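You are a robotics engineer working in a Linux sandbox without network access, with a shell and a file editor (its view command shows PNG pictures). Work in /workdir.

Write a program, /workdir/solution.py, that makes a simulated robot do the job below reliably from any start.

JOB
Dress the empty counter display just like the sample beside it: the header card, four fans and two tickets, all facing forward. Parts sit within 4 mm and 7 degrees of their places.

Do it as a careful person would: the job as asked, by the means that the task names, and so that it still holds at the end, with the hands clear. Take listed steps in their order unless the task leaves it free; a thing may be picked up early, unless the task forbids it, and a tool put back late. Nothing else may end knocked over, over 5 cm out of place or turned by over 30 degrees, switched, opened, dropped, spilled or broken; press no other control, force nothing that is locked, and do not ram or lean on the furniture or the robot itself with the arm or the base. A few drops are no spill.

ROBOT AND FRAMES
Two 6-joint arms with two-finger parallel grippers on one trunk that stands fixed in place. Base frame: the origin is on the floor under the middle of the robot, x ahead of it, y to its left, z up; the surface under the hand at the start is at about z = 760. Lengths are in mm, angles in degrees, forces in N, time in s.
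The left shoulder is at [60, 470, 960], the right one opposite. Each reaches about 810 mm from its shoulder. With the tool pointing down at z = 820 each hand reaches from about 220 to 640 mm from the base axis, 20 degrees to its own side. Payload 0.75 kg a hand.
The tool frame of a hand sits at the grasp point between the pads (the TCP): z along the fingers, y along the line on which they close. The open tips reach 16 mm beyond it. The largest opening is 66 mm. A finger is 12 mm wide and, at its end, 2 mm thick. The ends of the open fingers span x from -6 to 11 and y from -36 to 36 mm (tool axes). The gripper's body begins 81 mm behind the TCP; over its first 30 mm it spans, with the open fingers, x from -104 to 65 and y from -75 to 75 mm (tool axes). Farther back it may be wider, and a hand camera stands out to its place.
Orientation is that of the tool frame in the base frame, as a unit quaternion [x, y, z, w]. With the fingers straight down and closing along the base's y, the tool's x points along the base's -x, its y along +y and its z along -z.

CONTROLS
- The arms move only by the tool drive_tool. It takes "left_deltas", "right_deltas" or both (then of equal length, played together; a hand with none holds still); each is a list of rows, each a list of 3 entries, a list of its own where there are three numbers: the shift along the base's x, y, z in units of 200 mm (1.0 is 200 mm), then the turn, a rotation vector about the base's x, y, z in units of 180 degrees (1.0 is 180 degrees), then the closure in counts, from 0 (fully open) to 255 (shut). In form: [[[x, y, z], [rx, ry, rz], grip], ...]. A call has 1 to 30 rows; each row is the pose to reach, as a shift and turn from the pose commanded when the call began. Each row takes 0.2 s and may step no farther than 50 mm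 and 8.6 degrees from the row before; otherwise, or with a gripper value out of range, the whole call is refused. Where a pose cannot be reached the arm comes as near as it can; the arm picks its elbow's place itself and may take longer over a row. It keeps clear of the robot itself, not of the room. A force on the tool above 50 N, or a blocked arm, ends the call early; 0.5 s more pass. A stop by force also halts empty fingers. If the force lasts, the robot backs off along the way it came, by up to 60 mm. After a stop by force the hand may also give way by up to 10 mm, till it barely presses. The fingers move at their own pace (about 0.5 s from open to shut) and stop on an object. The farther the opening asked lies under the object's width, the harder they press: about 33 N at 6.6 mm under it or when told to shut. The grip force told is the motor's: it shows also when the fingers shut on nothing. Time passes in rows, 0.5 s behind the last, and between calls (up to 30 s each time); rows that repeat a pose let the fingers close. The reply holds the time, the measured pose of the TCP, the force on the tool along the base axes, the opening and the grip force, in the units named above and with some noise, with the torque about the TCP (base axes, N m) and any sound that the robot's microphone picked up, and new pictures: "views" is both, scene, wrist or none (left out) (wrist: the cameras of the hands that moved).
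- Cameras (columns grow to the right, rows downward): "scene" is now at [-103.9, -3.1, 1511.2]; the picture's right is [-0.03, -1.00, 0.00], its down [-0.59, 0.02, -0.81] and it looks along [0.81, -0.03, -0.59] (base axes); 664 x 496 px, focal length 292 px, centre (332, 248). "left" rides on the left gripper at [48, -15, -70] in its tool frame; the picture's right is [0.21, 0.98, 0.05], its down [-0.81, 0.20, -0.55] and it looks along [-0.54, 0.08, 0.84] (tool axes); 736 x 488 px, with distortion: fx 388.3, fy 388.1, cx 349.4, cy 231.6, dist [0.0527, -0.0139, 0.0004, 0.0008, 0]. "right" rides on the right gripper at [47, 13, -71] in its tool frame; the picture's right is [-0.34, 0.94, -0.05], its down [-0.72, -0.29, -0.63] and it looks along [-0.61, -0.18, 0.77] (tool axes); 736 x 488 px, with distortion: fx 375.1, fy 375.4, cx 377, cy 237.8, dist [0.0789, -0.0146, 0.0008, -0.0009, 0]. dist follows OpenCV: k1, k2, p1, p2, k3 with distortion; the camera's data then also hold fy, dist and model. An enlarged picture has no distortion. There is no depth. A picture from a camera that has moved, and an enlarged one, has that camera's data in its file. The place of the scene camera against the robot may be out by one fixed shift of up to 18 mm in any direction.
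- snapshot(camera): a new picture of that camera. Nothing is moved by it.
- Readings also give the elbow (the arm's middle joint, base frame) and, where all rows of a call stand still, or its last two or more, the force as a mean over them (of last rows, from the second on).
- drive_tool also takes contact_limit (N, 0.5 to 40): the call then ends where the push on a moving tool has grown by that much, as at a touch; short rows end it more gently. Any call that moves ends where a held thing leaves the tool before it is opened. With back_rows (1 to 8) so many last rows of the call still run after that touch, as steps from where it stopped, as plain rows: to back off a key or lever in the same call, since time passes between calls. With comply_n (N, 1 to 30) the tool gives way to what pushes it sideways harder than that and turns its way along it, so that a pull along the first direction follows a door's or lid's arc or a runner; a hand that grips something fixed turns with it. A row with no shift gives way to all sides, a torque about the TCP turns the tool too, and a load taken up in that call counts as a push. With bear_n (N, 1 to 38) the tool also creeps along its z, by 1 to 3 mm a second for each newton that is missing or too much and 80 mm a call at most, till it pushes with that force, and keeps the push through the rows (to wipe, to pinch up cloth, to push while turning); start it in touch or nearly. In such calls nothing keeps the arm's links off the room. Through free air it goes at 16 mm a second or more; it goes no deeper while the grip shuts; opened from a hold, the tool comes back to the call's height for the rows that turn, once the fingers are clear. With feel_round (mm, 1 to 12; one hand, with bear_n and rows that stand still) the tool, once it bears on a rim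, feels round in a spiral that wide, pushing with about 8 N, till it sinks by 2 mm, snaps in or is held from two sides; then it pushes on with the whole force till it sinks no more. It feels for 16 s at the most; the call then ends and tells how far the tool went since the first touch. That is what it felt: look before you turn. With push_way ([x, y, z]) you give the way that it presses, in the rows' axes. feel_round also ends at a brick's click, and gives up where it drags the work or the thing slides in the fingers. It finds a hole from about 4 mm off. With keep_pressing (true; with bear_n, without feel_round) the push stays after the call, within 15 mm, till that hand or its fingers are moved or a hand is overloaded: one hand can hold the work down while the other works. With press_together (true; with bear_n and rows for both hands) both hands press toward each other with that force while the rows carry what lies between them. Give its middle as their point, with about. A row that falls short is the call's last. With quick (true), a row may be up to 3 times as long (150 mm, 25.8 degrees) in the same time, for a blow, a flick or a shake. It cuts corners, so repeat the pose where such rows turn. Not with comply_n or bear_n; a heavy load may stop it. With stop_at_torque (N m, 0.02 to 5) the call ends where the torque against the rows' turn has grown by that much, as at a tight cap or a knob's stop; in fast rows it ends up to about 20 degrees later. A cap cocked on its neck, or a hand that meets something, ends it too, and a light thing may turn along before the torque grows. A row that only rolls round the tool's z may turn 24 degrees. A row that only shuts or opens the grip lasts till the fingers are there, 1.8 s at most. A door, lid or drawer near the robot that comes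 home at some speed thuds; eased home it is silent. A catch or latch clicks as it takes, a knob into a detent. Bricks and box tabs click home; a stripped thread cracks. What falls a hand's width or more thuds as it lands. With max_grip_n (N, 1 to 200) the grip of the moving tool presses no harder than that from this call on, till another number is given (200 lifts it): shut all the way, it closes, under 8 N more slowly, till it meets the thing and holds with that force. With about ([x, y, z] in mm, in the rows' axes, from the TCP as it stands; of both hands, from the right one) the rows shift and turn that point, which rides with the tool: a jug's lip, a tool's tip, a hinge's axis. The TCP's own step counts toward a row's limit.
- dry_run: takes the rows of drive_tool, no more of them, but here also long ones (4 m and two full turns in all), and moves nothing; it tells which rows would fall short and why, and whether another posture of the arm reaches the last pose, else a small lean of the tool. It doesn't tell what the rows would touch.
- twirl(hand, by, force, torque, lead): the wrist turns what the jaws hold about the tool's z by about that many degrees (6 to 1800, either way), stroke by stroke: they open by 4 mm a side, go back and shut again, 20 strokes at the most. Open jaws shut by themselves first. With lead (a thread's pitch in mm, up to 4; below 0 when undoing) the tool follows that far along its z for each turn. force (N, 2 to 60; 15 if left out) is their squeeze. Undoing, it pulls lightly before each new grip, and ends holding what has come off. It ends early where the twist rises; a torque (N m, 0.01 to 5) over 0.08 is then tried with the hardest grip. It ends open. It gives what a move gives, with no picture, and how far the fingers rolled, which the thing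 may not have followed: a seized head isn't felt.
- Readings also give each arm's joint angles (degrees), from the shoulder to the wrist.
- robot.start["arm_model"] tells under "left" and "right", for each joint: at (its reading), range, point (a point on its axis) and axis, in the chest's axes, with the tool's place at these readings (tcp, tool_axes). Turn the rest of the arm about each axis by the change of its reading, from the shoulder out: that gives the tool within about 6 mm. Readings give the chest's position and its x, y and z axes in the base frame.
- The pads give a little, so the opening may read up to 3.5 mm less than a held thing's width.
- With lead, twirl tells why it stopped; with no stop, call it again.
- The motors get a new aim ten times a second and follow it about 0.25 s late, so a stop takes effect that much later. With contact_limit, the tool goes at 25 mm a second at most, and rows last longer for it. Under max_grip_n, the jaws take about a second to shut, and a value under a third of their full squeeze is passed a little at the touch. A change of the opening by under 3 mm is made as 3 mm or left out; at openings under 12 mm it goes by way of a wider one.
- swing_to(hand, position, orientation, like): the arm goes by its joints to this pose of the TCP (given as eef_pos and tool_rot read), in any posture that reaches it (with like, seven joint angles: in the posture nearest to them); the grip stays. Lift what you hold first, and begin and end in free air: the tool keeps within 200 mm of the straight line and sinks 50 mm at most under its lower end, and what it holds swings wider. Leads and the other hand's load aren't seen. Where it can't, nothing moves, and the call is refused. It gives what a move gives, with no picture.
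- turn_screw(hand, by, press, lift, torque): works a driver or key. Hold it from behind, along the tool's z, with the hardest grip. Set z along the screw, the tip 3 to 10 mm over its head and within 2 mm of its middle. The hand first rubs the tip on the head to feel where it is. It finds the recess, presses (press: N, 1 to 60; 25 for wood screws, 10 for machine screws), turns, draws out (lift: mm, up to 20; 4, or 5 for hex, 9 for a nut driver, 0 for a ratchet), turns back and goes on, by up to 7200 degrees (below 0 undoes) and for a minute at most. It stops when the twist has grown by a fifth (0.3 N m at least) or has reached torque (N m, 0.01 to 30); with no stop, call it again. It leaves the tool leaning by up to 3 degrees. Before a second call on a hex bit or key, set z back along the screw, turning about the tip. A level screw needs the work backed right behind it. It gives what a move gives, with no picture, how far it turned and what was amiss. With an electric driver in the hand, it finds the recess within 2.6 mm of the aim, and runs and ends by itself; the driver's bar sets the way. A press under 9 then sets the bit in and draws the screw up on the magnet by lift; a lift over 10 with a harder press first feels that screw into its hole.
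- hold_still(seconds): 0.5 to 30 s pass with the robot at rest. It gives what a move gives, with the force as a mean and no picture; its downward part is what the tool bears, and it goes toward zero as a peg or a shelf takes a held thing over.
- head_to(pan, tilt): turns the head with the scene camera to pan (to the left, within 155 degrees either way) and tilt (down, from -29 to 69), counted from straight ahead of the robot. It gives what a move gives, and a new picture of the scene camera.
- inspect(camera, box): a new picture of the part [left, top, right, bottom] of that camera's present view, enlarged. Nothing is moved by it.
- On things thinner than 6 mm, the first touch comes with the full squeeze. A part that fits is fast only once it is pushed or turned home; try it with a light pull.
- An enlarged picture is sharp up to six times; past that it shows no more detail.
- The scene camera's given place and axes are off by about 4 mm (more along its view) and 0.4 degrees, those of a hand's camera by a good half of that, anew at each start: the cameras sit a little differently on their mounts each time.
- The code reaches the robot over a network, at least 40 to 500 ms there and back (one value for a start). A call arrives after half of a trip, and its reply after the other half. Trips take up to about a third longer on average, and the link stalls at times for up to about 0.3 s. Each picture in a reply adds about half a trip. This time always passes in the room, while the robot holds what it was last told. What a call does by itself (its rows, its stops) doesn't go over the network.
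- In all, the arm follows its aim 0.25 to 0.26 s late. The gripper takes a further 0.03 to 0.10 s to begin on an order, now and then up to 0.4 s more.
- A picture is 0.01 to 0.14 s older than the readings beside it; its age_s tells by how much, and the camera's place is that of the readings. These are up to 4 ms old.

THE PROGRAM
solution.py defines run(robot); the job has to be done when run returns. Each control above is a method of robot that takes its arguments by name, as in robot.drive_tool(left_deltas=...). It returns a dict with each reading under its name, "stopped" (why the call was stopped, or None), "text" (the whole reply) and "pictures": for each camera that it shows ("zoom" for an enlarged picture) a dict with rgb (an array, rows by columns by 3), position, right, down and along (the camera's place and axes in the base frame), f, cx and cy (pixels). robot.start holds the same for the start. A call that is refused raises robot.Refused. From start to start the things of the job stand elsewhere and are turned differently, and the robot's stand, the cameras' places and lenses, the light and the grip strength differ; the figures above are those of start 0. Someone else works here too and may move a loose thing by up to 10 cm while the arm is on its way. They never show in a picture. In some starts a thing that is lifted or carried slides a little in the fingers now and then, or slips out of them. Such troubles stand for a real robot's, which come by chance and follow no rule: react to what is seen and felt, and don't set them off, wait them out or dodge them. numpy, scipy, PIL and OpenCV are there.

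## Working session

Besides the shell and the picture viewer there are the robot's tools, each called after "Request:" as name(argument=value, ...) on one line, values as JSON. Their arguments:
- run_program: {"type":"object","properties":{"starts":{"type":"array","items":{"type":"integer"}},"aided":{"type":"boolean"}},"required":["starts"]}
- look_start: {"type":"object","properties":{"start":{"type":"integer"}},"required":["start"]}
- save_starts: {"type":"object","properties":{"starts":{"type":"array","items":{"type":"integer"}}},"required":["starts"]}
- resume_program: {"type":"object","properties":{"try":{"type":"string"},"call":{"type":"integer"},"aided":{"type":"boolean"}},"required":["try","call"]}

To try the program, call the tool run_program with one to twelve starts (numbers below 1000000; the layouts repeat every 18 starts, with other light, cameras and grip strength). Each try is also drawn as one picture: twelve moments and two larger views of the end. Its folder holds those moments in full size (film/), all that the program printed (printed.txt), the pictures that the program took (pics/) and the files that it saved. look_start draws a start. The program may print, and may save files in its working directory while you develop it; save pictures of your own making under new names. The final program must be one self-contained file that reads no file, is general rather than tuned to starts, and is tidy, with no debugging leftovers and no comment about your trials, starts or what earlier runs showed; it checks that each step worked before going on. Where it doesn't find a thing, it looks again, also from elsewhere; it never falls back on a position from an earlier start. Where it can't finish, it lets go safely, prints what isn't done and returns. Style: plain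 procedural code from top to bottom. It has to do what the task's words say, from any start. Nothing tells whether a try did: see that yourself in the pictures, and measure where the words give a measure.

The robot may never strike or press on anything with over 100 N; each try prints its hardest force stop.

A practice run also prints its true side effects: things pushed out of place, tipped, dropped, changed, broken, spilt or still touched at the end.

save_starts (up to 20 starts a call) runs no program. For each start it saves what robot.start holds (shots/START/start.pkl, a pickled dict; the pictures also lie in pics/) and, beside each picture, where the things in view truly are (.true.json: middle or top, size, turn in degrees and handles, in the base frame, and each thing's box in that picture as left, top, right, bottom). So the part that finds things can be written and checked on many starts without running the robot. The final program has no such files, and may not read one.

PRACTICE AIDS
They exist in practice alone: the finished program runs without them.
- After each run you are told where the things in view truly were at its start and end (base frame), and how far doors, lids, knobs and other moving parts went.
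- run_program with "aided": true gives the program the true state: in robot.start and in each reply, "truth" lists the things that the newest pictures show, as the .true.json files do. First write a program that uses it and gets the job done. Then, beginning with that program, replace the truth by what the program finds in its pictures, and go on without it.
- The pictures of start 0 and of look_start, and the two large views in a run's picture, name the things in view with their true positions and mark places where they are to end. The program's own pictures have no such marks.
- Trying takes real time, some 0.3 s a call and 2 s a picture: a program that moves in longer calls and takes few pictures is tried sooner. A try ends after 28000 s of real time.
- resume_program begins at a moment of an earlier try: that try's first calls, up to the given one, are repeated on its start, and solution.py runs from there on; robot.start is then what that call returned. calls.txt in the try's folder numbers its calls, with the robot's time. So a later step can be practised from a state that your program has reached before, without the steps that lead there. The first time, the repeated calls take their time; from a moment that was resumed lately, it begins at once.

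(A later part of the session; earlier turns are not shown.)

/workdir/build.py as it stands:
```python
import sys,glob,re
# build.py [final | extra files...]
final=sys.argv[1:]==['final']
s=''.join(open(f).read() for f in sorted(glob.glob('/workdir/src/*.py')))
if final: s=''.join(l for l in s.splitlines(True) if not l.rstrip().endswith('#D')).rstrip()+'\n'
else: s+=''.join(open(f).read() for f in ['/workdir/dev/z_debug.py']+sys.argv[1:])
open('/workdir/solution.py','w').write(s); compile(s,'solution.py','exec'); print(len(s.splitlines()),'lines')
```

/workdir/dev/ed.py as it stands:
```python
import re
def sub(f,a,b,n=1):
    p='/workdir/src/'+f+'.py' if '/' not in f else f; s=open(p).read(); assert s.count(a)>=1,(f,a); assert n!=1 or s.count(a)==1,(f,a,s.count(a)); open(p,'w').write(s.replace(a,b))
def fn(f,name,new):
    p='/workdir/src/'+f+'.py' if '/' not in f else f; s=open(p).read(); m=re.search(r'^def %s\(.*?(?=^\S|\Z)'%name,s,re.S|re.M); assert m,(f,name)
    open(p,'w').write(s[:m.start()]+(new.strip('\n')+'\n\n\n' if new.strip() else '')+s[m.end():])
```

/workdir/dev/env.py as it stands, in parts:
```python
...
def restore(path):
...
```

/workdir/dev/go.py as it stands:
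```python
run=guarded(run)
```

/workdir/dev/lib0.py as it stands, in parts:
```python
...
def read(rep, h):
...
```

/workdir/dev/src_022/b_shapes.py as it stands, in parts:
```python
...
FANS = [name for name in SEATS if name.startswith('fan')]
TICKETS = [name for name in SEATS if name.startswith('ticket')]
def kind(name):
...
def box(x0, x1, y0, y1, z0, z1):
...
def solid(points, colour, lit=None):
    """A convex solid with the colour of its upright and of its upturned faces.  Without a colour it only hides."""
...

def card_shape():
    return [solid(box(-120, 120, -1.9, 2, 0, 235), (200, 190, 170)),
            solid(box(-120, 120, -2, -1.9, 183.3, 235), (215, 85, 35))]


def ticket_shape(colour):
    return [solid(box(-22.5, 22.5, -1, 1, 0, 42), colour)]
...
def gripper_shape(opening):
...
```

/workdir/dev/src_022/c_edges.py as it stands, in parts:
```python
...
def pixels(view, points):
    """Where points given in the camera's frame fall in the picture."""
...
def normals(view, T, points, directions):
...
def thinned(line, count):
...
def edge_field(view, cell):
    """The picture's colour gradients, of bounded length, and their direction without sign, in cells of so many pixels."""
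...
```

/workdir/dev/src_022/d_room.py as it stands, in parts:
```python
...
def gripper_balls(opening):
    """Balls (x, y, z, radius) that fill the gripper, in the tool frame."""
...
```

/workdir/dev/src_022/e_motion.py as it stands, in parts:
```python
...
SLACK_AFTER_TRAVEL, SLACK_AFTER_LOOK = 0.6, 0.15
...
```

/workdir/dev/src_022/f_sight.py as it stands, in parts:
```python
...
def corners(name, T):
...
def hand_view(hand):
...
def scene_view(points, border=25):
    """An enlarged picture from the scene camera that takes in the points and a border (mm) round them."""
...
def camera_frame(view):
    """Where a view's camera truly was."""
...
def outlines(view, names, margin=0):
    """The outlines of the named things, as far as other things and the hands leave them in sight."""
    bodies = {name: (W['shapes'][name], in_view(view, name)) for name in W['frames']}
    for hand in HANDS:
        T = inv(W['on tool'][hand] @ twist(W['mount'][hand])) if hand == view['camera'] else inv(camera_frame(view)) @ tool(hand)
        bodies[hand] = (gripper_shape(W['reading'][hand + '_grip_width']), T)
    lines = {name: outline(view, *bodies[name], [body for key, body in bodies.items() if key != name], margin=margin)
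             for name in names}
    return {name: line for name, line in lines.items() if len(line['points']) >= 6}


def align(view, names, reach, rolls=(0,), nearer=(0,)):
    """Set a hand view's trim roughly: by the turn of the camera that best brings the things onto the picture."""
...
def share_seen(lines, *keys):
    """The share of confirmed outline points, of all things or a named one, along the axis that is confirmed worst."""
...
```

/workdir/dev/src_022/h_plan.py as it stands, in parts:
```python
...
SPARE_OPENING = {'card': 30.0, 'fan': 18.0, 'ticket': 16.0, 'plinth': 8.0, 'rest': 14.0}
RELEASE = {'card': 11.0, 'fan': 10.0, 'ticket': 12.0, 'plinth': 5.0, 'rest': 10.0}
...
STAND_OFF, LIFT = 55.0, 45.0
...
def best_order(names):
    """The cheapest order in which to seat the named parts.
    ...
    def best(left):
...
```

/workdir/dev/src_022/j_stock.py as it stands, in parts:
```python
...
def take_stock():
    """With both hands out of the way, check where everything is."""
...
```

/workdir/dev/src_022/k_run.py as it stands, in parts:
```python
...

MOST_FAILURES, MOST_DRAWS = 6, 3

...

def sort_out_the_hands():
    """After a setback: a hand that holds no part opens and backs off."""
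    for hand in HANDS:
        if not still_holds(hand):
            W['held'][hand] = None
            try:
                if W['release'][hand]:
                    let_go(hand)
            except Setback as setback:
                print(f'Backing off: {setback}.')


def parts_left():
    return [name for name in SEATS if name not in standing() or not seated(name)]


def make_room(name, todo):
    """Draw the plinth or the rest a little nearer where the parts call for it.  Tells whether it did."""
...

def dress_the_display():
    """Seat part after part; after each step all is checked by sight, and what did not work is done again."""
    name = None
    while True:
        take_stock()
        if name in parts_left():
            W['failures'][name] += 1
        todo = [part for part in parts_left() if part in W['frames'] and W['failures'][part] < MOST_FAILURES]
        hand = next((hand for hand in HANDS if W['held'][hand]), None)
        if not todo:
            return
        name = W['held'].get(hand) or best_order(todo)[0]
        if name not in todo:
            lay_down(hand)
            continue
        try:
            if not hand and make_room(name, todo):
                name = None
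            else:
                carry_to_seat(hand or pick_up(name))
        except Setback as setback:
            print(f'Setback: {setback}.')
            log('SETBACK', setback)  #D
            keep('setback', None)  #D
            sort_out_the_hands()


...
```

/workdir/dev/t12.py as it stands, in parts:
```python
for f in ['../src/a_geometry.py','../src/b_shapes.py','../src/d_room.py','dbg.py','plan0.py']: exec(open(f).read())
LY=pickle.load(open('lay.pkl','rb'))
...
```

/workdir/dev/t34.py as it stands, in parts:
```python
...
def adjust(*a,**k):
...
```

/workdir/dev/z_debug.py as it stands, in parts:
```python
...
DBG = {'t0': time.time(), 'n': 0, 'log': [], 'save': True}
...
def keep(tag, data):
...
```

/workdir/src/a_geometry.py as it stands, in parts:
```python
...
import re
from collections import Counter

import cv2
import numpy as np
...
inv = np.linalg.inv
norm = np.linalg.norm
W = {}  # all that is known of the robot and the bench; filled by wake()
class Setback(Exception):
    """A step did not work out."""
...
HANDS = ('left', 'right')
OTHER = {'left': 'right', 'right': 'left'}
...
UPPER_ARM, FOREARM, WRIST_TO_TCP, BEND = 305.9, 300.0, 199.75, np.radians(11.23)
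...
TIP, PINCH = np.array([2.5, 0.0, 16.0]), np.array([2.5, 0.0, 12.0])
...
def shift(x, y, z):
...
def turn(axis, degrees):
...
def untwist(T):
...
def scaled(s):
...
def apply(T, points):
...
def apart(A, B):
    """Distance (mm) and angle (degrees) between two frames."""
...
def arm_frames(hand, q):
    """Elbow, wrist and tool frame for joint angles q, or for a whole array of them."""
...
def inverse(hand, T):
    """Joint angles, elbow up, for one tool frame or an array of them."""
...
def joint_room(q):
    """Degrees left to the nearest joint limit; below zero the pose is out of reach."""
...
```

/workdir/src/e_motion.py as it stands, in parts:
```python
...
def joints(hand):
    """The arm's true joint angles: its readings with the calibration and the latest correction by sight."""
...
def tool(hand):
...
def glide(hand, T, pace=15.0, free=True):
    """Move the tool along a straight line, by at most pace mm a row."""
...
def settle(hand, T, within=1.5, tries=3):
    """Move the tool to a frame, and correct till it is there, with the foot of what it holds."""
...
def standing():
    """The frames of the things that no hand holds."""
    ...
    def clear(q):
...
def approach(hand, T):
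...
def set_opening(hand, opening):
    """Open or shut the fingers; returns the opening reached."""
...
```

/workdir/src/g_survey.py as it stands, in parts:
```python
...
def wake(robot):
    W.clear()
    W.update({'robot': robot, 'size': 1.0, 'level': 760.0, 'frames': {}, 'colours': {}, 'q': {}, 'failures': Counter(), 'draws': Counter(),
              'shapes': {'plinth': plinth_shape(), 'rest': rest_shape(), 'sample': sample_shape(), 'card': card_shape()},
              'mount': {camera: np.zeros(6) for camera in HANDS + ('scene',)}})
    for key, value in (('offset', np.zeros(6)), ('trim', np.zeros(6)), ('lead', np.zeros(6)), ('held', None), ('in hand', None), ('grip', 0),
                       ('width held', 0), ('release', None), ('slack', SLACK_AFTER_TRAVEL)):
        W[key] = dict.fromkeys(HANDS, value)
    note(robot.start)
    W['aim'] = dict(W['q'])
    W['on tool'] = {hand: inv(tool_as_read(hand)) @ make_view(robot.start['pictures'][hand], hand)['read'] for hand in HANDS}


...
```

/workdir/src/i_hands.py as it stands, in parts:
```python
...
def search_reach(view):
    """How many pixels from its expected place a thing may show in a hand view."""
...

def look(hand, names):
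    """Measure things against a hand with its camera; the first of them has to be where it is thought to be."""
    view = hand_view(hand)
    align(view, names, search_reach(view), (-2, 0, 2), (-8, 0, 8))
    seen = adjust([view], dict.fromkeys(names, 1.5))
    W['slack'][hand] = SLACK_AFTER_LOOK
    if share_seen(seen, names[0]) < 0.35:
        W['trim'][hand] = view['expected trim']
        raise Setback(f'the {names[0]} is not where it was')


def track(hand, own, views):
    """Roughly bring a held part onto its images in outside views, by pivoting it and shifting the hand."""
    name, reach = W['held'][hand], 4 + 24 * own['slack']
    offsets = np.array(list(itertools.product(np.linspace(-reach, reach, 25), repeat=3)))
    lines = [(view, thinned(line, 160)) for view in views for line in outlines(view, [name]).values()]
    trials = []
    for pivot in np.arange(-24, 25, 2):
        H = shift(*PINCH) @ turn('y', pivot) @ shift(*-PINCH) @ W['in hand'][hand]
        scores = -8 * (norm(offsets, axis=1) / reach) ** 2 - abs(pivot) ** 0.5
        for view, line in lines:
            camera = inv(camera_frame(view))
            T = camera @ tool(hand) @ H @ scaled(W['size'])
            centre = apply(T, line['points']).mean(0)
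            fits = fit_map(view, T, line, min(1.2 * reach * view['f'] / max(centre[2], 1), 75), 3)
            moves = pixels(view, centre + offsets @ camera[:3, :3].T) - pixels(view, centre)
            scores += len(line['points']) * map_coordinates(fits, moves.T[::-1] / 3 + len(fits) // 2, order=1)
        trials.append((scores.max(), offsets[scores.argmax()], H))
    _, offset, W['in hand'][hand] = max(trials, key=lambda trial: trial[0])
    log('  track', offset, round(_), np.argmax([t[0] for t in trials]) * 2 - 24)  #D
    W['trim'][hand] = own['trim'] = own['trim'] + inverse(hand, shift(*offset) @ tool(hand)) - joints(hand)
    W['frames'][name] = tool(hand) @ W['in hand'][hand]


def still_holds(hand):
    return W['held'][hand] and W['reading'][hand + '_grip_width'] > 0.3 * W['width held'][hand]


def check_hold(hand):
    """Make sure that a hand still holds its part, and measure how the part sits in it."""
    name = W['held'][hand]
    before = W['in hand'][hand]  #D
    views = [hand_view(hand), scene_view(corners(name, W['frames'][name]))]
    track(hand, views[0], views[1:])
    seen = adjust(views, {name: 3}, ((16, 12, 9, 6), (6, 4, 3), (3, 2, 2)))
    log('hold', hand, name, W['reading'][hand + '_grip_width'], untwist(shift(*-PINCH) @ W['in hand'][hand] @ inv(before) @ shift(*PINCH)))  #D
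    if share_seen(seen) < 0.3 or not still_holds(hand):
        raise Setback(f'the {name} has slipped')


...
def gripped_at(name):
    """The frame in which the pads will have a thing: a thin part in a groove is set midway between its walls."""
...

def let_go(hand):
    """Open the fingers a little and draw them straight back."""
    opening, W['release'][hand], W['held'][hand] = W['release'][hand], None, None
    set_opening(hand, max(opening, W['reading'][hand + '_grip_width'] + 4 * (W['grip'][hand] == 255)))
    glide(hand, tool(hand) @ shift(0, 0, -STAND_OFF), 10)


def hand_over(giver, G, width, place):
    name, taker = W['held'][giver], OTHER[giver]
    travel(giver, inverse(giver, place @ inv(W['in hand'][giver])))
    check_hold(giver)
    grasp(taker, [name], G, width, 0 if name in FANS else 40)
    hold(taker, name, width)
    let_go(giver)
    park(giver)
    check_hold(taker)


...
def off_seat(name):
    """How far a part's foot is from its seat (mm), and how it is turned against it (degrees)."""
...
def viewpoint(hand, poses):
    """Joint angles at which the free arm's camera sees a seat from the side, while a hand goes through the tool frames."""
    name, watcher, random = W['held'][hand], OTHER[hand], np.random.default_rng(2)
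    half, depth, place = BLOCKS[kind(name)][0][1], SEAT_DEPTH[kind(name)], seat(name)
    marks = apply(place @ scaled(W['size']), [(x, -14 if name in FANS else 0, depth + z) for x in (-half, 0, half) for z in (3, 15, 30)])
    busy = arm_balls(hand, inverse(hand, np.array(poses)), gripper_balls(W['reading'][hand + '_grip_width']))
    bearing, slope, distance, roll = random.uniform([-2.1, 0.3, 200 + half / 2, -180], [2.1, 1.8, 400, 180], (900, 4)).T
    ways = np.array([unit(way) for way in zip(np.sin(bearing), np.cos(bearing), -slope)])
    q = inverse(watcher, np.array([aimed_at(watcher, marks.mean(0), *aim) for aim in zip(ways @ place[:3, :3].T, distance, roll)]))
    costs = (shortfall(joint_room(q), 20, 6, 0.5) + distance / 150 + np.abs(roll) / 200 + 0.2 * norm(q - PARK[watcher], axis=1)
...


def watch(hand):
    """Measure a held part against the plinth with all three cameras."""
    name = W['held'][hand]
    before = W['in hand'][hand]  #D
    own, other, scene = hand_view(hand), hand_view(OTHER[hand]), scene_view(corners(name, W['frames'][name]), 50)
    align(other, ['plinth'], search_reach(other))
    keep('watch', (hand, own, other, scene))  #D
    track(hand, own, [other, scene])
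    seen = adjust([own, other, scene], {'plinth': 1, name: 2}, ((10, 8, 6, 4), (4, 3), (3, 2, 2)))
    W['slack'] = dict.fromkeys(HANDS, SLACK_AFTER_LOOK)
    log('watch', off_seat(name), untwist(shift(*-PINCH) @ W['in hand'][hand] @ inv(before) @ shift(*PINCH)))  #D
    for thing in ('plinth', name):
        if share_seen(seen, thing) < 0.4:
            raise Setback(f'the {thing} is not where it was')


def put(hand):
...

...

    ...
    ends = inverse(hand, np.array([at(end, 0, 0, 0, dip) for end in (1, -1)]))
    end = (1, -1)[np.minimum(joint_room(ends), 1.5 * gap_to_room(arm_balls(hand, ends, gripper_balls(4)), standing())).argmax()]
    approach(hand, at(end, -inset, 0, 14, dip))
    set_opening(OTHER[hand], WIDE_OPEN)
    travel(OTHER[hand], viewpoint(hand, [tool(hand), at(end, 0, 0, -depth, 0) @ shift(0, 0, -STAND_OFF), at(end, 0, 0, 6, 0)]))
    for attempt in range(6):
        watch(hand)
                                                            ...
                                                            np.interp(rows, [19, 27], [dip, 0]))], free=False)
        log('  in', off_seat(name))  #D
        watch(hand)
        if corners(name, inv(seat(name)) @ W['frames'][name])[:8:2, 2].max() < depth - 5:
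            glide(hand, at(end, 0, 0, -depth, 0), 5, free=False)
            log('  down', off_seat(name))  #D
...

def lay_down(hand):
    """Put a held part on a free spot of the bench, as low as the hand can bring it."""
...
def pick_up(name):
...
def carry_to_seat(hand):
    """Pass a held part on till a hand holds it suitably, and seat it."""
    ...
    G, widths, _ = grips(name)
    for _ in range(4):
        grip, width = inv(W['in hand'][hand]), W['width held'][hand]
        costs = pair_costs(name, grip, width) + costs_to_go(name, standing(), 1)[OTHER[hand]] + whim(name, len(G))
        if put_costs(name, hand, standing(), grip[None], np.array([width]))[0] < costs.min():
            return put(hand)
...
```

View /workdir/pics/m.png

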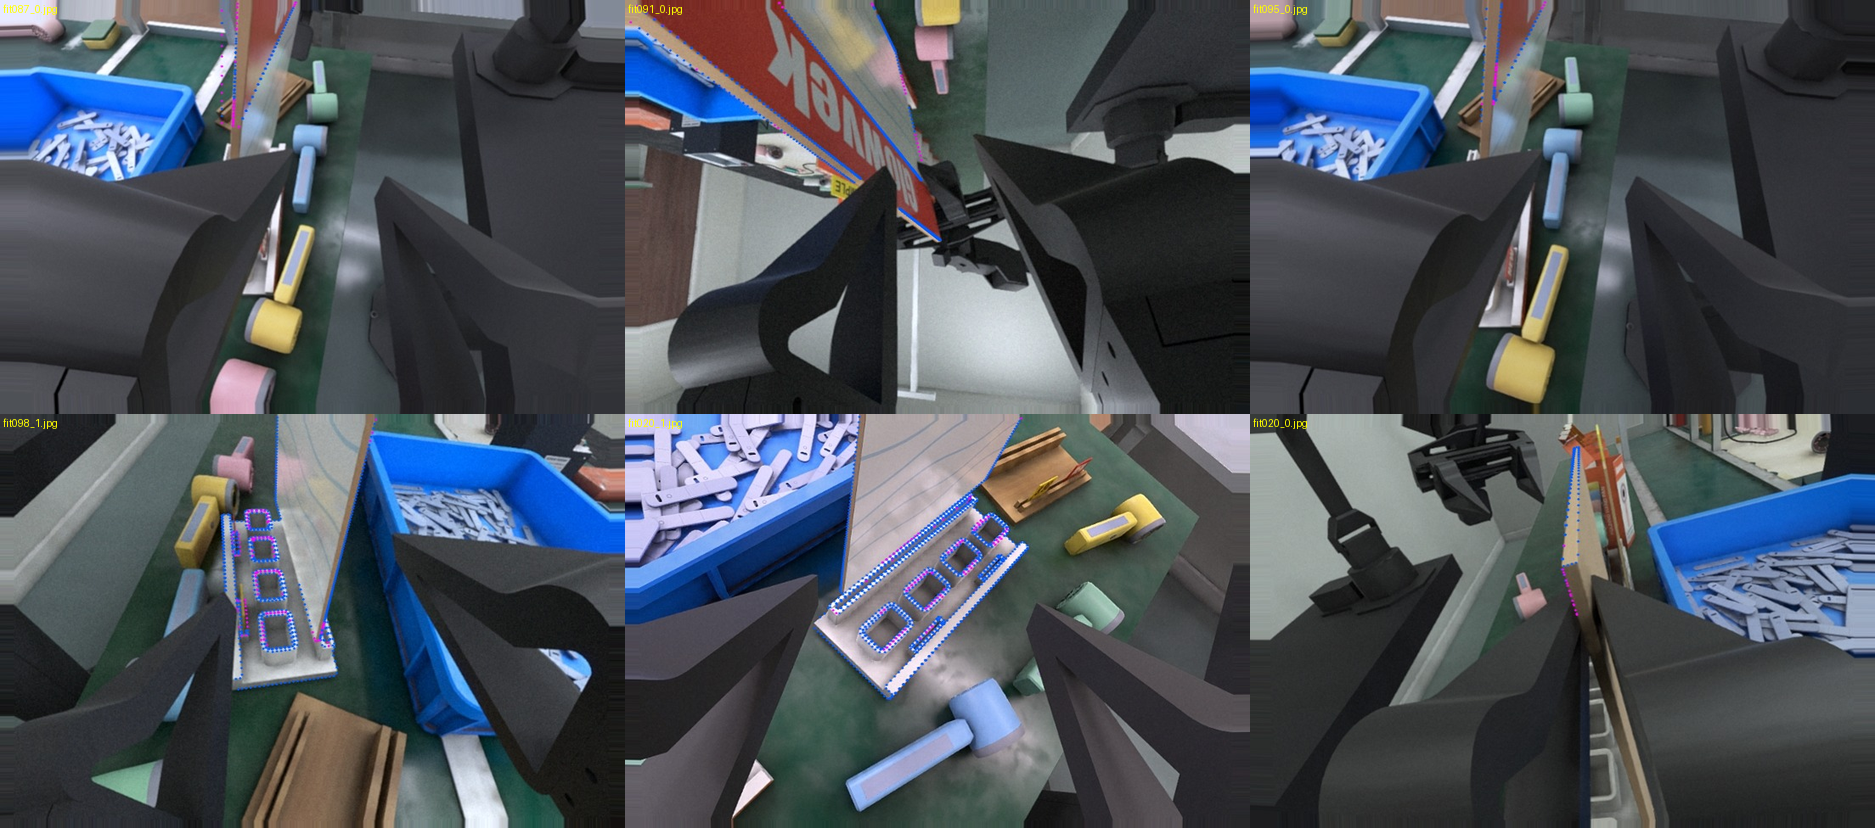

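```bash
cd /workdir && python3 - <<'E'
exec(open('/workdir/dev/ed.py').read())
fn('b_shapes','card_shape','''
def card_shape():
    return [solid(box(-120, 120, -1.95, 2, 0, 235), (160, 120, 80)),
            solid(box(-120, 120, -2, -1.95, 0, 183.3), (200, 190, 170)),
            solid(box(-120, 120, -2, -1.95, 183.3, 235), (215, 85, 35))]
''')
fn('c_edges','fit_map','''
def wanted_gradients(view, T, line):
    """For each outline point, what the edge field should hold there."""
    x, y = normals(view, T, line['points'], line['directions']).T[..., None]
    unknown = ~line['steps'].any(1)[:, None]
    return np.hstack([x * line['steps'], y * line['steps'], unknown * (x * x - y * y), unknown * 2 * x * y]).astype(np.float32)


def fit_map(view, T, line, reach, cell):
    """How well an outline fits when shifted in the picture by up to reach pixels, cell by cell."""
    field, r = edge_field(view, cell), int(np.ceil(reach / cell))
    at = np.round(pixels(view, apply(T, line['points'])) / cell).astype(int)
    total = np.zeros((2 * r + 1, 2 * r + 1), np.float32)
    rows, columns = field.shape[:2]
    for (u, v), gradient in zip(at.tolist(), wanted_gradients(view, T, line)):
        u0, u1, v0, v1 = max(u - r, 0), min(u + r + 1, columns), max(v - r, 0), min(v + r + 1, rows)
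        if u0 < u1 and v0 < v1:
            total[v0 - v + r:v1 - v + r, u0 - u + r:u1 - u + r] += field[v0:v1, u0:u1] @ gradient
    return total / max(len(at), 1)


def fit_shifted(view, T, line, shifts, cell):
    """How well an outline fits after each of some shifts in space, given in the camera's axes."""
    field = edge_field(view, cell)
    at = np.round(pixels(view, apply(T, line['points']) + shifts[:, None]) / cell).astype(int)
    within = np.clip(at, 0, np.array(field.shape[1::-1]) - 1)
    fits = np.einsum('snc,nc->sn', field[within[..., 1], within[..., 0]], wanted_gradients(view, T, line))
    return (fits * (at == within).all(-1)).mean(1)
''')
sub('f_sight','''        bodies[hand] = (gripper_shape(W['reading'][hand + '_grip_width']), T)
''','''        bodies[hand] = (gripper_shape(W['reading'][hand + '_grip_width']), T)
        if hand != view['camera']:
            forearm = np.concatenate([joint + box(-30, 30, -30, 30, -30, 30) for joint in arm_frames(hand, joints(hand))[:2]])
            bodies[hand, 'forearm'] = ([solid(forearm, None)], inv(camera_frame(view)))
''')
fn('i_hands','look','''
def look(hand, names):
    """Measure things against a hand with its camera; the first of them has to be where it is thought to be."""
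    view = hand_view(hand)
    keep('look', (view, names))  #D
    align(view, names, search_reach(view), (-2, 0, 2), (-8, 0, 8))
    seen = adjust([view], dict.fromkeys(names, 1.5))
    W['slack'][hand] = SLACK_AFTER_LOOK
    if share_seen(seen, names[0]) < (0.25 if view['slack'] == SLACK_AFTER_LOOK else 0.35):
        W['trim'][hand] = view['expected trim']
        raise Setback(f'the {names[0]} is not where it was')
''')
fn('i_hands','track','''
def track(hand, own, views):
    """Roughly bring a held part onto its images: pivot and slide it in the fingers, and shift the hand."""
    name, reach = W['held'][hand], 4 + 24 * own['slack']
    offsets = np.array(list(itertools.product(np.linspace(-reach, reach, 25), repeat=3)))
    slides = np.array([(x, 0, z) for x, z in itertools.product(np.linspace(-15, 15, 21), repeat=2)])
    lines = [(view, thinned(line, 160)) for view in [own, *views] for line in outlines(view, [name]).values()]
    trials = []
    for pivot in np.arange(-24, 25, 2):
        H = shift(*PINCH) @ turn('y', pivot) @ shift(*-PINCH) @ W['in hand'][hand]
        scores = -8 * (norm(offsets, axis=1) / reach) ** 2 - abs(pivot) ** 0.5
        for view, line in lines:
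            camera, count = inv(camera_frame(view)), len(line['points'])
            T = camera @ tool(hand) @ H @ scaled(W['size'])
            if view is own:
                fits = 0.6 * count * fit_shifted(view, T, line, slides @ (camera @ tool(hand))[:3, :3].T, 5) - 1.5 * norm(slides, axis=1) ** 0.7
                scores, H = scores + fits.max(), shift(*slides[fits.argmax()]) @ H
            else:
                centre = apply(T, line['points']).mean(0)
                fits = fit_map(view, T, line, min(1.2 * reach * view['f'] / max(centre[2], 1), 75), 3)
                moves = pixels(view, centre + offsets @ camera[:3, :3].T) - pixels(view, centre)
                scores += count * map_coordinates(fits, moves.T[::-1] / 3 + len(fits) // 2, order=1)
        trials.append((scores.max(), offsets[scores.argmax()], H))
    before = W['in hand'][hand]  #D
    _, offset, W['in hand'][hand] = max(trials, key=lambda trial: trial[0])
    log('  track', offset, round(_), untwist(shift(*-PINCH) @ W['in hand'][hand] @ inv(before) @ shift(*PINCH))[[0, 2, 4]])  #D
    W['trim'][hand] = own['trim'] = own['trim'] + inverse(hand, shift(*offset) @ tool(hand)) - joints(hand)
    W['frames'][name] = tool(hand) @ W['in hand'][hand]
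''')
E
cat > dev/t41.py <<'E'
exec(open('t34.py').read().split("if __name__")[0])
def log(*a):
    global TR,CH
    if a[0]=='  track': TR=a[3]
    if a[0]=='watch': CH=a[2]
for r in sys.argv[1:]:
    o=r; best=[]
    for f in sorted(glob.glob('../runs/'+r+'/k*_watch.pkl')):
        hand,own,other,scene=d=restore(f); it=iter([own,other]); hand_view=lambda h:next(it); scene_view=lambda *a:scene
        t=time.time(); n=W['held'][hand]
        try: watch(hand)
        except Setback as e: pass
        per=[(share_seen(LAST,i,n),len(LAST.get((i,n),{'points':[]})['points']),share_seen(LAST,i,'plinth')) for i in range(3)]
        b=max(min(p[0],p[2]) for p in per[1:]); best.append(b)
        if b<0.55 or np.abs(TR).max()>1.6 or np.abs(CH).max()>1.5: print('  ',f[-14:-10],n,'tr',TR,'ch',CH[[0,2,4]],' '.join('%.2f(%d)/%.2f'%p for p in per))
    print(r,len(best),np.sort(best)[:4],'t %.1f'%(time.time()-t),flush=True)
E
cd dev; export OMP_NUM_THREADS=1 OPENBLAS_NUM_THREADS=1; python3 t41.py 022_start11 022_start0 022_start4 > /tmp/o1 & python3 t41.py 022_start7 022_start9 022_start14 019_start2 >/tmp/o2; wait; cat /tmp/o1 /tmp/o2
```

```text
   k031 card tr [ 0. -0. -2.] ch [-0.05  0.   -1.5 ] 1.00(119)/0.00 0.69(452)/0.73 0.98(944)/0.84
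   k044 card tr [-1.5  0.  -0. ] ch [-1.72  1.11  0.47] 1.00(125)/0.00 0.98(425)/0.87 0.99(1162)/0.87
   k089 fan 3 tr [0. 0. 0.] ch [ 0.07 -0.03  0.12] 0.39(382)/0.00 0.54(220)/0.78 0.53(11)/0.85
   k090 fan 3 tr [-0.  0.  0.] ch [-0.16  0.12  0.02] 0.33(386)/0.33 0.41(232)/0.78 0.00(0)/0.90
   k096 fan 3 tr [3.  4.5 4. ] ch [3.04 4.65 3.29] 0.45(434)/0.00 0.66(215)/0.74 0.00(0)/0.88
   k102 fan 3 tr [9.  7.5 6. ] ch [9.55 8.31 5.33] 0.46(419)/0.00 0.68(211)/0.75 0.00(0)/0.91
022_start11 32 [0.41 0.54 0.57 0.66] t 1.2
   k032 ticket 2 tr [-0. -0.  0.] ch [ 0.69 -3.27  0.5 ] 0.84(76)/0.54 1.00(41)/0.74 1.00(70)/0.88
   k048 ticket 1 tr [-0. -0.  4.] ch [ 0.05 -1.59  1.29] 0.98(71)/0.49 0.92(49)/0.72 1.00(49)/0.88
   k050 ticket 1 tr [ 0. -0. -4.] ch [ 0.43 -0.35 -2.79] 0.91(59)/0.64 1.00(20)/0.68 0.76(38)/0.89
022_start0 30 [0.58 0.64 0.67 0.68] t 1.3
   k024 ticket 1 tr [ 0.  0. -0.] ch [ 0.13 -1.02  1.79] 0.86(26)/0.74 0.87(37)/0.71 1.00(61)/0.98
   k037 ticket 2 tr [ 0.  0. -2.] ch [-0.23  0.28 -0.46] 0.86(36)/0.78 0.95(28)/0.65 0.97(51)/0.92
   k038 ticket 2 tr [ 0.  0. -2.] ch [ 0.05 -0.19 -1.06] 0.85(27)/0.74 0.81(13)/0.68 1.00(26)/0.97
   k063 fan 2 tr [-0.  0. -0.] ch [ 0.04 -0.13 -0.09] 0.59(349)/0.84 0.44(191)/0.69 0.43(37)/0.97
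   k138 fan 3 tr [-0.  0.  0.] ch [-0.43  0.29 -0.39] 0.48(350)/0.00 0.52(129)/0.77 0.50(40)/0.85
022_start4 24 [0.44 0.52 0.55 0.65] t 1.3
   k044 ticket 2 tr [-0.  0. -0.] ch [ 0.19 -1.51 -0.07] 0.77(29)/0.74 0.96(42)/0.88 1.00(61)/0.96
   k046 ticket 2 tr [-0. -0.  2.] ch [-0.03  0.02  1.16] 0.70(10)/0.85 1.00(21)/0.87 1.00(35)/0.93
   k060 fan 4 tr [0. 0. 2.] ch [ 0.21 -0.07  0.42] 0.47(394)/0.00 0.68(173)/0.82 0.00(0)/0.00
   k096 card tr [-0. -0.  2.] ch [-0.05  0.36  1.57] 0.88(181)/0.00 0.94(318)/0.48 0.97(900)/0.69
022_start7 24 [0.61 0.62 0.64 0.66] t 1.0
   k032 ticket 1 tr [-0.  0.  2.] ch [-0.07 -1.25  1.36] 0.88(40)/0.67 1.00(34)/0.82 0.87(67)/0.96
   k044 ticket 2 tr [-0.  0. -2.] ch [ 0.29 -1.15 -0.16] 0.97(71)/0.87 0.87(31)/0.73 1.00(63)/0.97
   k123 fan 2 tr [ 0.  0. -0.] ch [ 0.55 -0.5  -0.21] 0.48(420)/0.00 0.50(154)/0.59 0.44(41)/0.90
   k124 fan 2 tr [ 6. -3. 10.] ch [ 6.13 -2.75  9.81] 0.49(472)/0.00 0.55(193)/0.59 0.57(45)/0.90
   k125 fan 2 tr [-0.  0.  0.] ch [ 0.18 -0.14  0.32] 0.51(477)/0.00 0.49(192)/0.65 0.54(68)/0.89
   k127 fan 2 tr [ 0. -0.  0.] ch [ 0.15 -0.04  0.63] 0.49(474)/0.00 0.52(196)/0.64 0.36(68)/0.87
   k128 fan 2 tr [0. 0. 0.] ch [-0.07 -0.    0.04] 0.48(475)/0.00 0.51(191)/0.69 0.54(73)/0.85
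022_start9 19 [0.5  0.52 0.54 0.54] t 1.2
   k048 ticket 1 tr [ 0.  0. -0.] ch [ 0.33 -1.94 -0.08] 0.82(45)/0.92 0.96(36)/0.87 0.97(50)/0.87
   k050 ticket 1 tr [ 0.  0. -2.] ch [-0.06 -0.03 -1.65] 0.86(44)/0.77 1.00(18)/0.85 0.94(29)/0.80
   k060 ticket 2 tr [-0.  0. -0.] ch [ 0.34 -2.7  -0.04] 1.00(44)/0.80 0.96(43)/0.85 1.00(56)/0.87
   k091 fan 4 tr [-0. -0.  2.] ch [0.13 0.3  1.28] 0.64(420)/0.00 0.77(156)/0.78 0.56(55)/1.00
   k129 fan 2 tr [-0.  0. -2.] ch [ 0.04 -0.15 -1.58] 0.38(418)/0.74 0.54(185)/0.66 0.69(170)/0.75
   k132 fan 2 tr [-0.  0. -2.] ch [-0.04 -0.11 -1.55] 0.35(397)/0.56 0.54(180)/0.64 0.65(189)/0.79
   k155 fan 1 tr [ 0. -0.  2.] ch [-0.15 -0.02  1.66] 0.70(361)/0.75 0.70(166)/0.82 0.83(164)/0.80
022_start14 27 [0.57 0.62 0.64 0.65] t 1.3
   k020 ticket 1 tr [ 0. -0.  2.] ch [ 0.13 -0.27  0.69] 0.76(36)/0.69 1.00(31)/0.84 1.00(58)/0.96
   k022 ticket 1 tr [ 0. -0. -2.] ch [ 0.19 -0.33 -1.55] 0.94(34)/0.70 1.00(14)/0.87 0.81(25)/0.93
   k033 ticket 2 tr [-0.  0. -2.] ch [ 0.09  0.14 -0.23] 0.81(26)/0.88 0.82(38)/0.75 0.94(62)/0.95
   k049 fan 1 tr [-0. -0.  2.] ch [ 0.35 -0.18  0.67] 0.71(362)/0.00 0.98(119)/0.80 0.50(49)/0.91
   k107 card tr [-4.5 15.  -6. ] ch [-4.59 12.76 -7.9 ] 0.35(178)/0.00 0.06(388)/0.76 0.22(1002)/0.79
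   k108 card tr [-6. 15. -0.] ch [-5.48 18.16  1.53] 0.58(147)/0.00 0.77(489)/0.72 0.95(952)/0.77
   k109 card tr [-9. 15. -2.] ch [-6.72 19.02 -0.75] 0.50(154)/0.00 0.15(366)/0.12 0.97(918)/0.79
   k142 card tr [ 0.  0. -0.] ch [2.93 2.27 0.03] 0.99(140)/0.00 0.70(490)/0.46 0.99(932)/0.78
   k143 card tr [ 0. -0. -2.] ch [ 1.87  0.74 -1.84] 0.98(139)/0.00 0.83(344)/0.35 0.99(816)/0.80
019_start2 30 [0.22 0.63 0.7  0.75] t 1.2
```

```bash
cd /workdir/dev; export OMP_NUM_THREADS=1 OPENBLAS_NUM_THREADS=1; cat > t42.py <<'E'
exec(open('env.py').read())
ims=[]
for f in sys.argv[1:]:
    hand,own,other,scene=d=restore('../runs/'+f+'_watch.pkl'); it=iter([own,other]); hand_view=lambda h:next(it); scene_view=lambda *a:scene
    try: watch(hand)
    except Setback as e: pass
    ims.append(np.hstack([i[:488] for i in DBG['ims']]))
cv2.imwrite('../pics/m.png',cv2.resize(np.vstack(ims)[:,:,::-1],None,fx=.9,fy=.9,interpolation=cv2.INTER_AREA))
E
python3 t42.py 019_start2/k108 019_start2/k143; grep -E '#(107|108|109|142|143|144) ' ../runs/019_start2/dbg.txt | cut -c11-170
```

```text
   1    1  663 #0   track [ 3.8  0.  -7.6] 131 [-6. 15. -0.]
   1    2  663 #0   fit r/cd 0.73(147) l/ph 0.72(307) l/cd 0.87(489) s/ph 0.86(894) s/cd 0.97(952) | cd 0.92 ph 0.76
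   1    2  663 #1 watch [-12.01   1.49  33.53  -0.24  -2.99  -2.39] [-5.48 -0.08 18.16  2.25  1.53  0.4 ]
   2    2  846 #1   track [ 1.27  0.   -1.27] 208 [ 0. -0. -2.]
   2    3  846 #1   fit r/cd 0.98(139) l/ph 0.51(204) l/cd 0.93(344) s/ph 0.84(1008) s/cd 1.00(816) | cd 0.97 ph 0.70
   2    3  846 #2 watch [-5.61  1.28 20.4  -0.18  2.32  0.08] [ 1.87  0.09  0.74 -0.33 -1.84  0.22]
 647 #107 hold right card 3.0 [ 1.55 -0.21 -3.25 -3.71 -6.03  2.7 ]
 654 #107 viewpoint 4.3 [ 0.53  0.11 -0.84] 364.0 -21.0
 659 #107   track [6.13 0.   4.6 ] 94 -6
 659 #107   fit r/cd 0.35(85) l/ph 0.86(539) l/cd 0.25(110) s/ph 0.86(598) s/cd 0.73(615)
 659 #108 watch [-18.82  25.19  69.92   2.91   3.59  -1.3 ] [ 0.04 -0.21  0.43  1.65 -5.35 -1.6 ]
 663 #108   track [ 5.7   3.17 -4.43] 88 0
 663 #108   fit r/cd 0.31(86) l/ph 0.71(314) l/cd 0.37(199) s/ph 0.87(892) s/cd 0.75(609)
 663 #109 watch [ 6.22  1.31 34.14 -0.23 -2.36 -1.54] [ 0.21 -0.44 -0.4   1.17  0.95  0.36]
 667 #109   line [ 1.75 -2.72 31.91 -0.18 -1.56  0.09]
 674 #109   in [-2.18  1.4  20.72  0.3   0.49  0.24]
 674 #109   track [-5.07  2.53  5.7 ] 100 0
 674 #109   fit r/cd 0.50(84) l/ph 0.20(283) l/cd 0.38(216) s/ph 0.86(926) s/cd 0.77(578)
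 832 #142 watch [-0.74  6.14 56.57 -0.59 -1.71  1.67] [-0.54  0.14 -1.34  0.98  0.19  0.18]
 836 #142   track [ 3.8  -3.17 -2.53] 173 0
 836 #142   fit r/cd 0.89(28) l/ph 0.53(331) l/cd 0.76(233) s/ph 0.87(915) s/cd 0.95(627)
 836 #143 watch [ 3.5   6.57 34.22  0.86 -2.03 -0.6 ] [ 2.13  0.08  1.88 -0.25  0.18 -0.57]
 839 #143   line [ 1.51  0.26 34.61  0.22 -1.43  0.21]
 846 #143   in [-2.16 -0.04 19.48 -0.02  0.62  0.01]
 846 #143   track [ 1.27 -0.63 -1.27] 164 -2
 846 #143   fit r/cd 1.00(28) l/ph 0.57(203) l/cd 0.73(189) s/ph 0.84(1008) s/cd 0.95(586)
 846 #144 watch [-5.49  1.23 20.54 -0.14  2.32  0.06] [ 1.4   0.1   0.73 -0.29 -1.85  0.07]
 849 #144   track [0. 0. 0.] 179 0
 849 #144   fit r/cd 1.00(28) l/ph 0.57(234) l/cd 0.81(210) s/ph 0.87(910) s/cd 0.93(605)
```

View /workdir/pics/m.png

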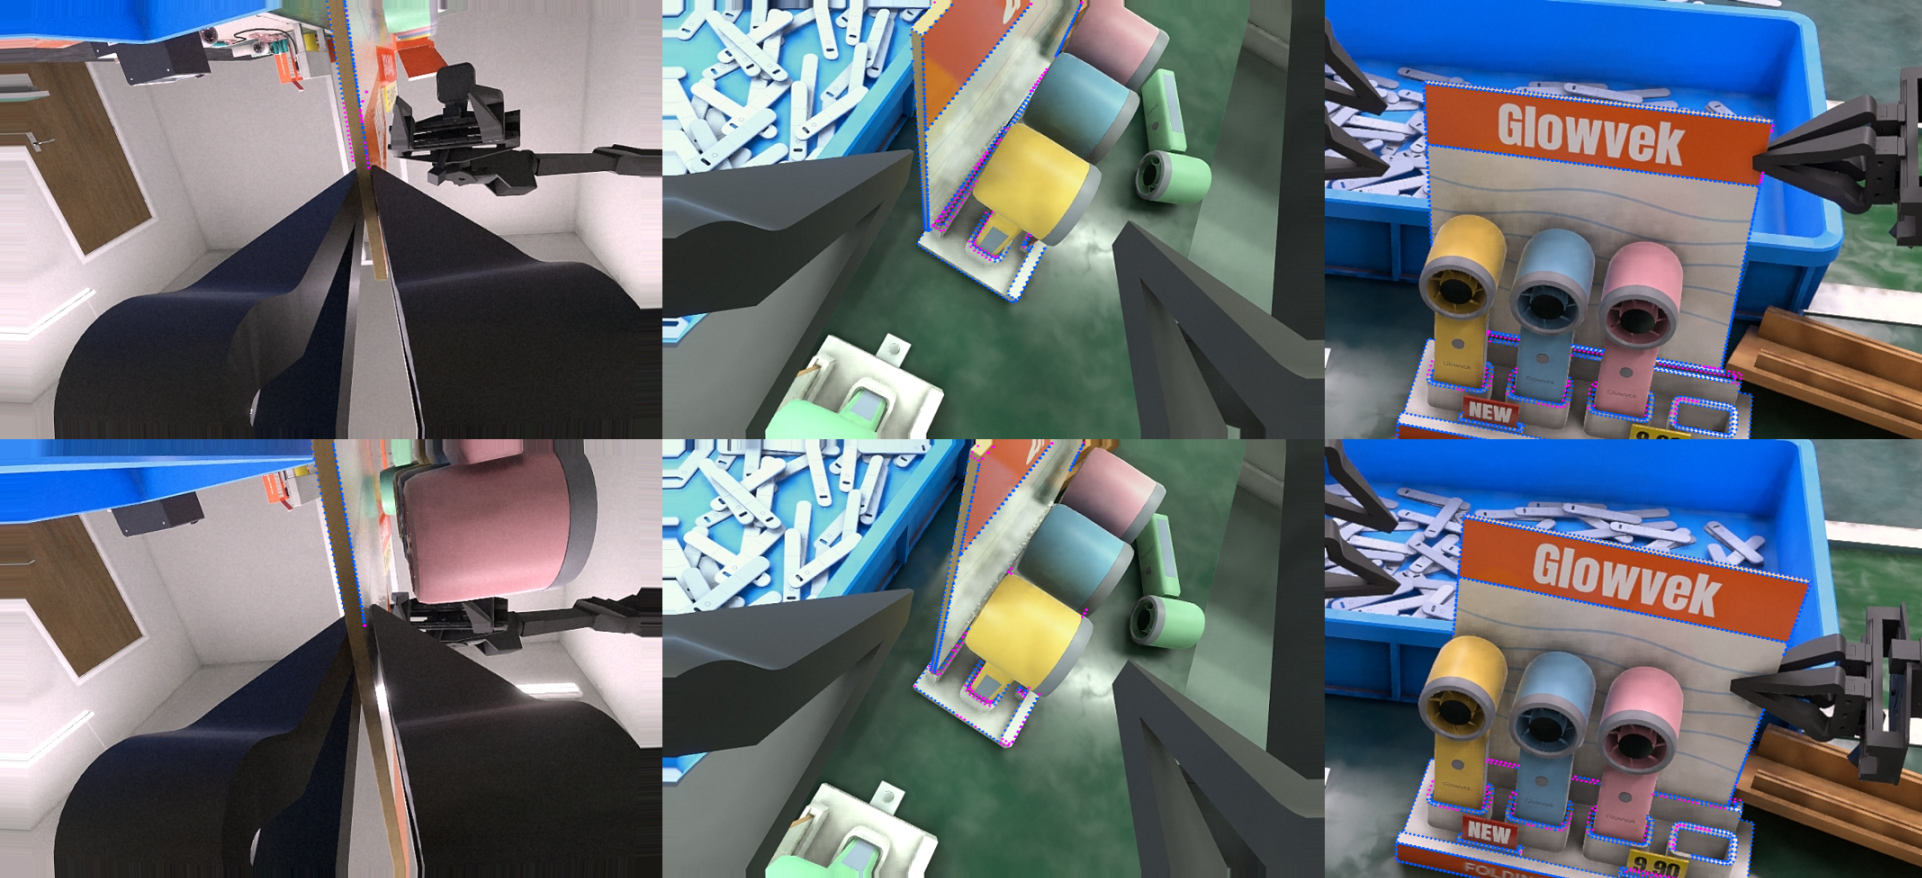

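```bash
cd /workdir && python3 - <<'E'
exec(open('/workdir/dev/ed.py').read())
sub('a_geometry','from collections import Counter\n','from collections import Counter\nfrom contextlib import suppress\n')
sub('i_hands',"    if share_seen(seen) < 0.3 or not still_holds(hand):","    if max(share_seen(seen, 0), share_seen(seen, 1)) < 0.3 or not still_holds(hand):")
sub('i_hands',"    track(hand, views[0], views[1:])\n","    keep('hold', (hand, views))  #D\n    track(hand, views[0], views[1:])\n")
fn('i_hands','grasp','''
def grasp(hand, names, G, width):
    """Bring a hand to grip G on the first of the named things, looking at them on the way, and shut it."""
    name = names[0]

    def poised(aside, back):
        return gripped_at(name) @ shift(0, -aside, 0) @ G @ shift(0, 0, -back)

    # A flat part with nothing to show behind it is looked at from aside, not along its edge.
    asides = (55, 40, 25) if name == 'card' else (40, 25) if name in TICKETS and name not in standing() else ()
    aside = next((aside for aside in asides if joint_room(inverse(hand, poised(aside, STAND_OFF))) > 0), 0)
    near = (0.7 * aside, STAND_OFF) if name == 'card' else (0, STAND_OFF - 15)
    set_opening(hand, width + SPARE_OPENING[kind(name)])
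    approach(hand, poised(aside, STAND_OFF))
    for _ in range(3):
        look(hand, names)
        log('before', untwist(inv(poised(*near)) @ tool(hand)))  #D
        if apart(tool(hand), poised(*near))[0] < 4:
            break
        settle(hand, poised(*near), 2.5)
    settle(hand, poised(0, near[1]), 4)
    W['release'][hand], goal = width + RELEASE[kind(name)], poised(0, 0)
    settle(hand, goal)
    log('at', untwist(inv(goal) @ tool(hand)))  #D
    opening = set_opening(hand, 0)
    log('shut', opening, round(width, 1))  #D
    if not max(0.3 * width, width - 5) < opening < width + 5:
        raise Setback(f'the {hand} hand missed the {name}')
''')
sub('i_hands',"grasp(taker, [name], G, width, 0 if name in FANS else 40)","grasp(taker, [name], G, width)")
fn('i_hands','let_go','''
def let_go(hand):
    """Open the fingers a little and draw them straight back."""
    W['held'][hand] = None
    set_opening(hand, max(W['release'][hand], W['reading'][hand + '_grip_width'] + 4 * (W['grip'][hand] == 255)))
    W['release'][hand] = None
    glide(hand, tool(hand) @ shift(0, 0, -STAND_OFF), 10)
''')
fn('i_hands','watch','''
def watch(hand):
    """Measure a held part against the plinth with all three cameras; an outside one has to confirm both."""
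    name, known = W['held'][hand], {key: dict(W[key]) for key in ('frames', 'in hand', 'trim')}
    before = W['in hand'][hand]  #D
    own, other, scene = hand_view(hand), hand_view(OTHER[hand]), scene_view(corners(name, W['frames'][name]), 50)
    keep('watch', (hand, own, other, scene))  #D
    align(other, ['plinth'], search_reach(other))
    track(hand, own, [other, scene])
    seen = adjust([own, other, scene], {'plinth': 1, name: 2}, ((10, 8, 6, 4), (4, 3), (3, 2, 2)))
    log('watch', off_seat(name), untwist(shift(*-PINCH) @ W['in hand'][hand] @ inv(before) @ shift(*PINCH)))  #D
    if not still_holds(hand) or all(min(share_seen(seen, i, 'plinth'), share_seen(seen, i, name)) < 0.33 for i in (1, 2)):
        W.update(known)
        raise Setback(f'the {name} is not seen over its seat')
    W['slack'] = dict.fromkeys(HANDS, SLACK_AFTER_LOOK)
''')
sub('i_hands',"np.random.default_rng(2)\n","np.random.default_rng(W['failures'].total())\n")
sub('i_hands',"""gripper_balls(4)), standing())).argmax()]
""","""gripper_balls(4)), standing())).argmax()]
    if name == 'card':  # the corner nearer to the wrist gives way into the slot, the other one out of it
        end = 1 if apply(inv(W['in hand'][hand]), [0, 0, -WRIST_TO_TCP])[0] > 0 else -1
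""")
sub('i_hands',"""        log('  in', off_seat(name))  #D
        watch(hand)
""","""        log('  in', off_seat(name))  #D
        with suppress(Setback):  # where the part no longer shows, the joints' readings tell
            watch(hand)
""")
sub('i_hands',"    for _ in range(4):\n        grip, width","    for passes in range(4):\n        grip, width")
sub('i_hands',"np.array([width]))[0] < costs.min():","np.array([width]))[0] < costs.min() + 2 * passes:")
fn('k_run','sort_out_the_hands','''
def sort_out_the_hands():
    """After a setback: a hand that holds no part opens and backs off, and a part that is held low is lifted clear."""
    for hand in sorted(HANDS, key=lambda hand: bool(still_holds(hand))):
        name = W['held'][hand]
        try:
            if not still_holds(hand) or name == W['held'][OTHER[hand]]:
                W['held'][hand] = None
                if W['release'][hand]:
                    let_go(hand)
            elif corners(name, W['frames'][name])[:, 2].min() < W['level'] + 55:
                glide(hand, shift(0, 0, LIFT) @ tool(hand), 8, free=False)
        except Setback as setback:
            print(f'Backing off: {setback}.')
''')
sub('k_run'," or name == W['held'][OTHER[hand]]","")
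fn('k_run','dress_the_display','''
def dress_the_display():
    """Seat part after part; after each step all is checked by sight, and what did not work is done again."""
    tried = []
    for _ in range(MOST_STEPS):
        try:
            take_stock()
            W['failures'].update(name for name in tried if name in parts_left())
            todo, tried = [name for name in parts_left() if name in W['frames'] and W['failures'][name] < MOST_FAILURES], []
            if not todo:
                return
            hand = next((hand for hand in HANDS if W['held'][hand]), None)
            name = W['held'].get(hand) or best_order(todo)[0]
            if name not in todo:
                lay_down(hand)
            elif hand or not make_room(name, todo):
                tried = [name]
                carry_to_seat(hand or pick_up(name))
        except (Setback, W['robot'].Refused) as setback:
            print(f'Setback: {setback}.')
            log('SETBACK', setback)  #D
            keep('setback', None)  #D
            sort_out_the_hands()
''')
sub('k_run',"MOST_FAILURES, MOST_DRAWS = 6, 3","MOST_STEPS, MOST_FAILURES, MOST_DRAWS = 40, 7, 3")
E
python3 --version; python3 build.py dev/go.py; du -sh runs; df -h /workdir | tail -1
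```

```text
Python 3.13.15
1957 lines
4.2G	runs
/dev/vda        252G  5.8G   76G   8% /
```

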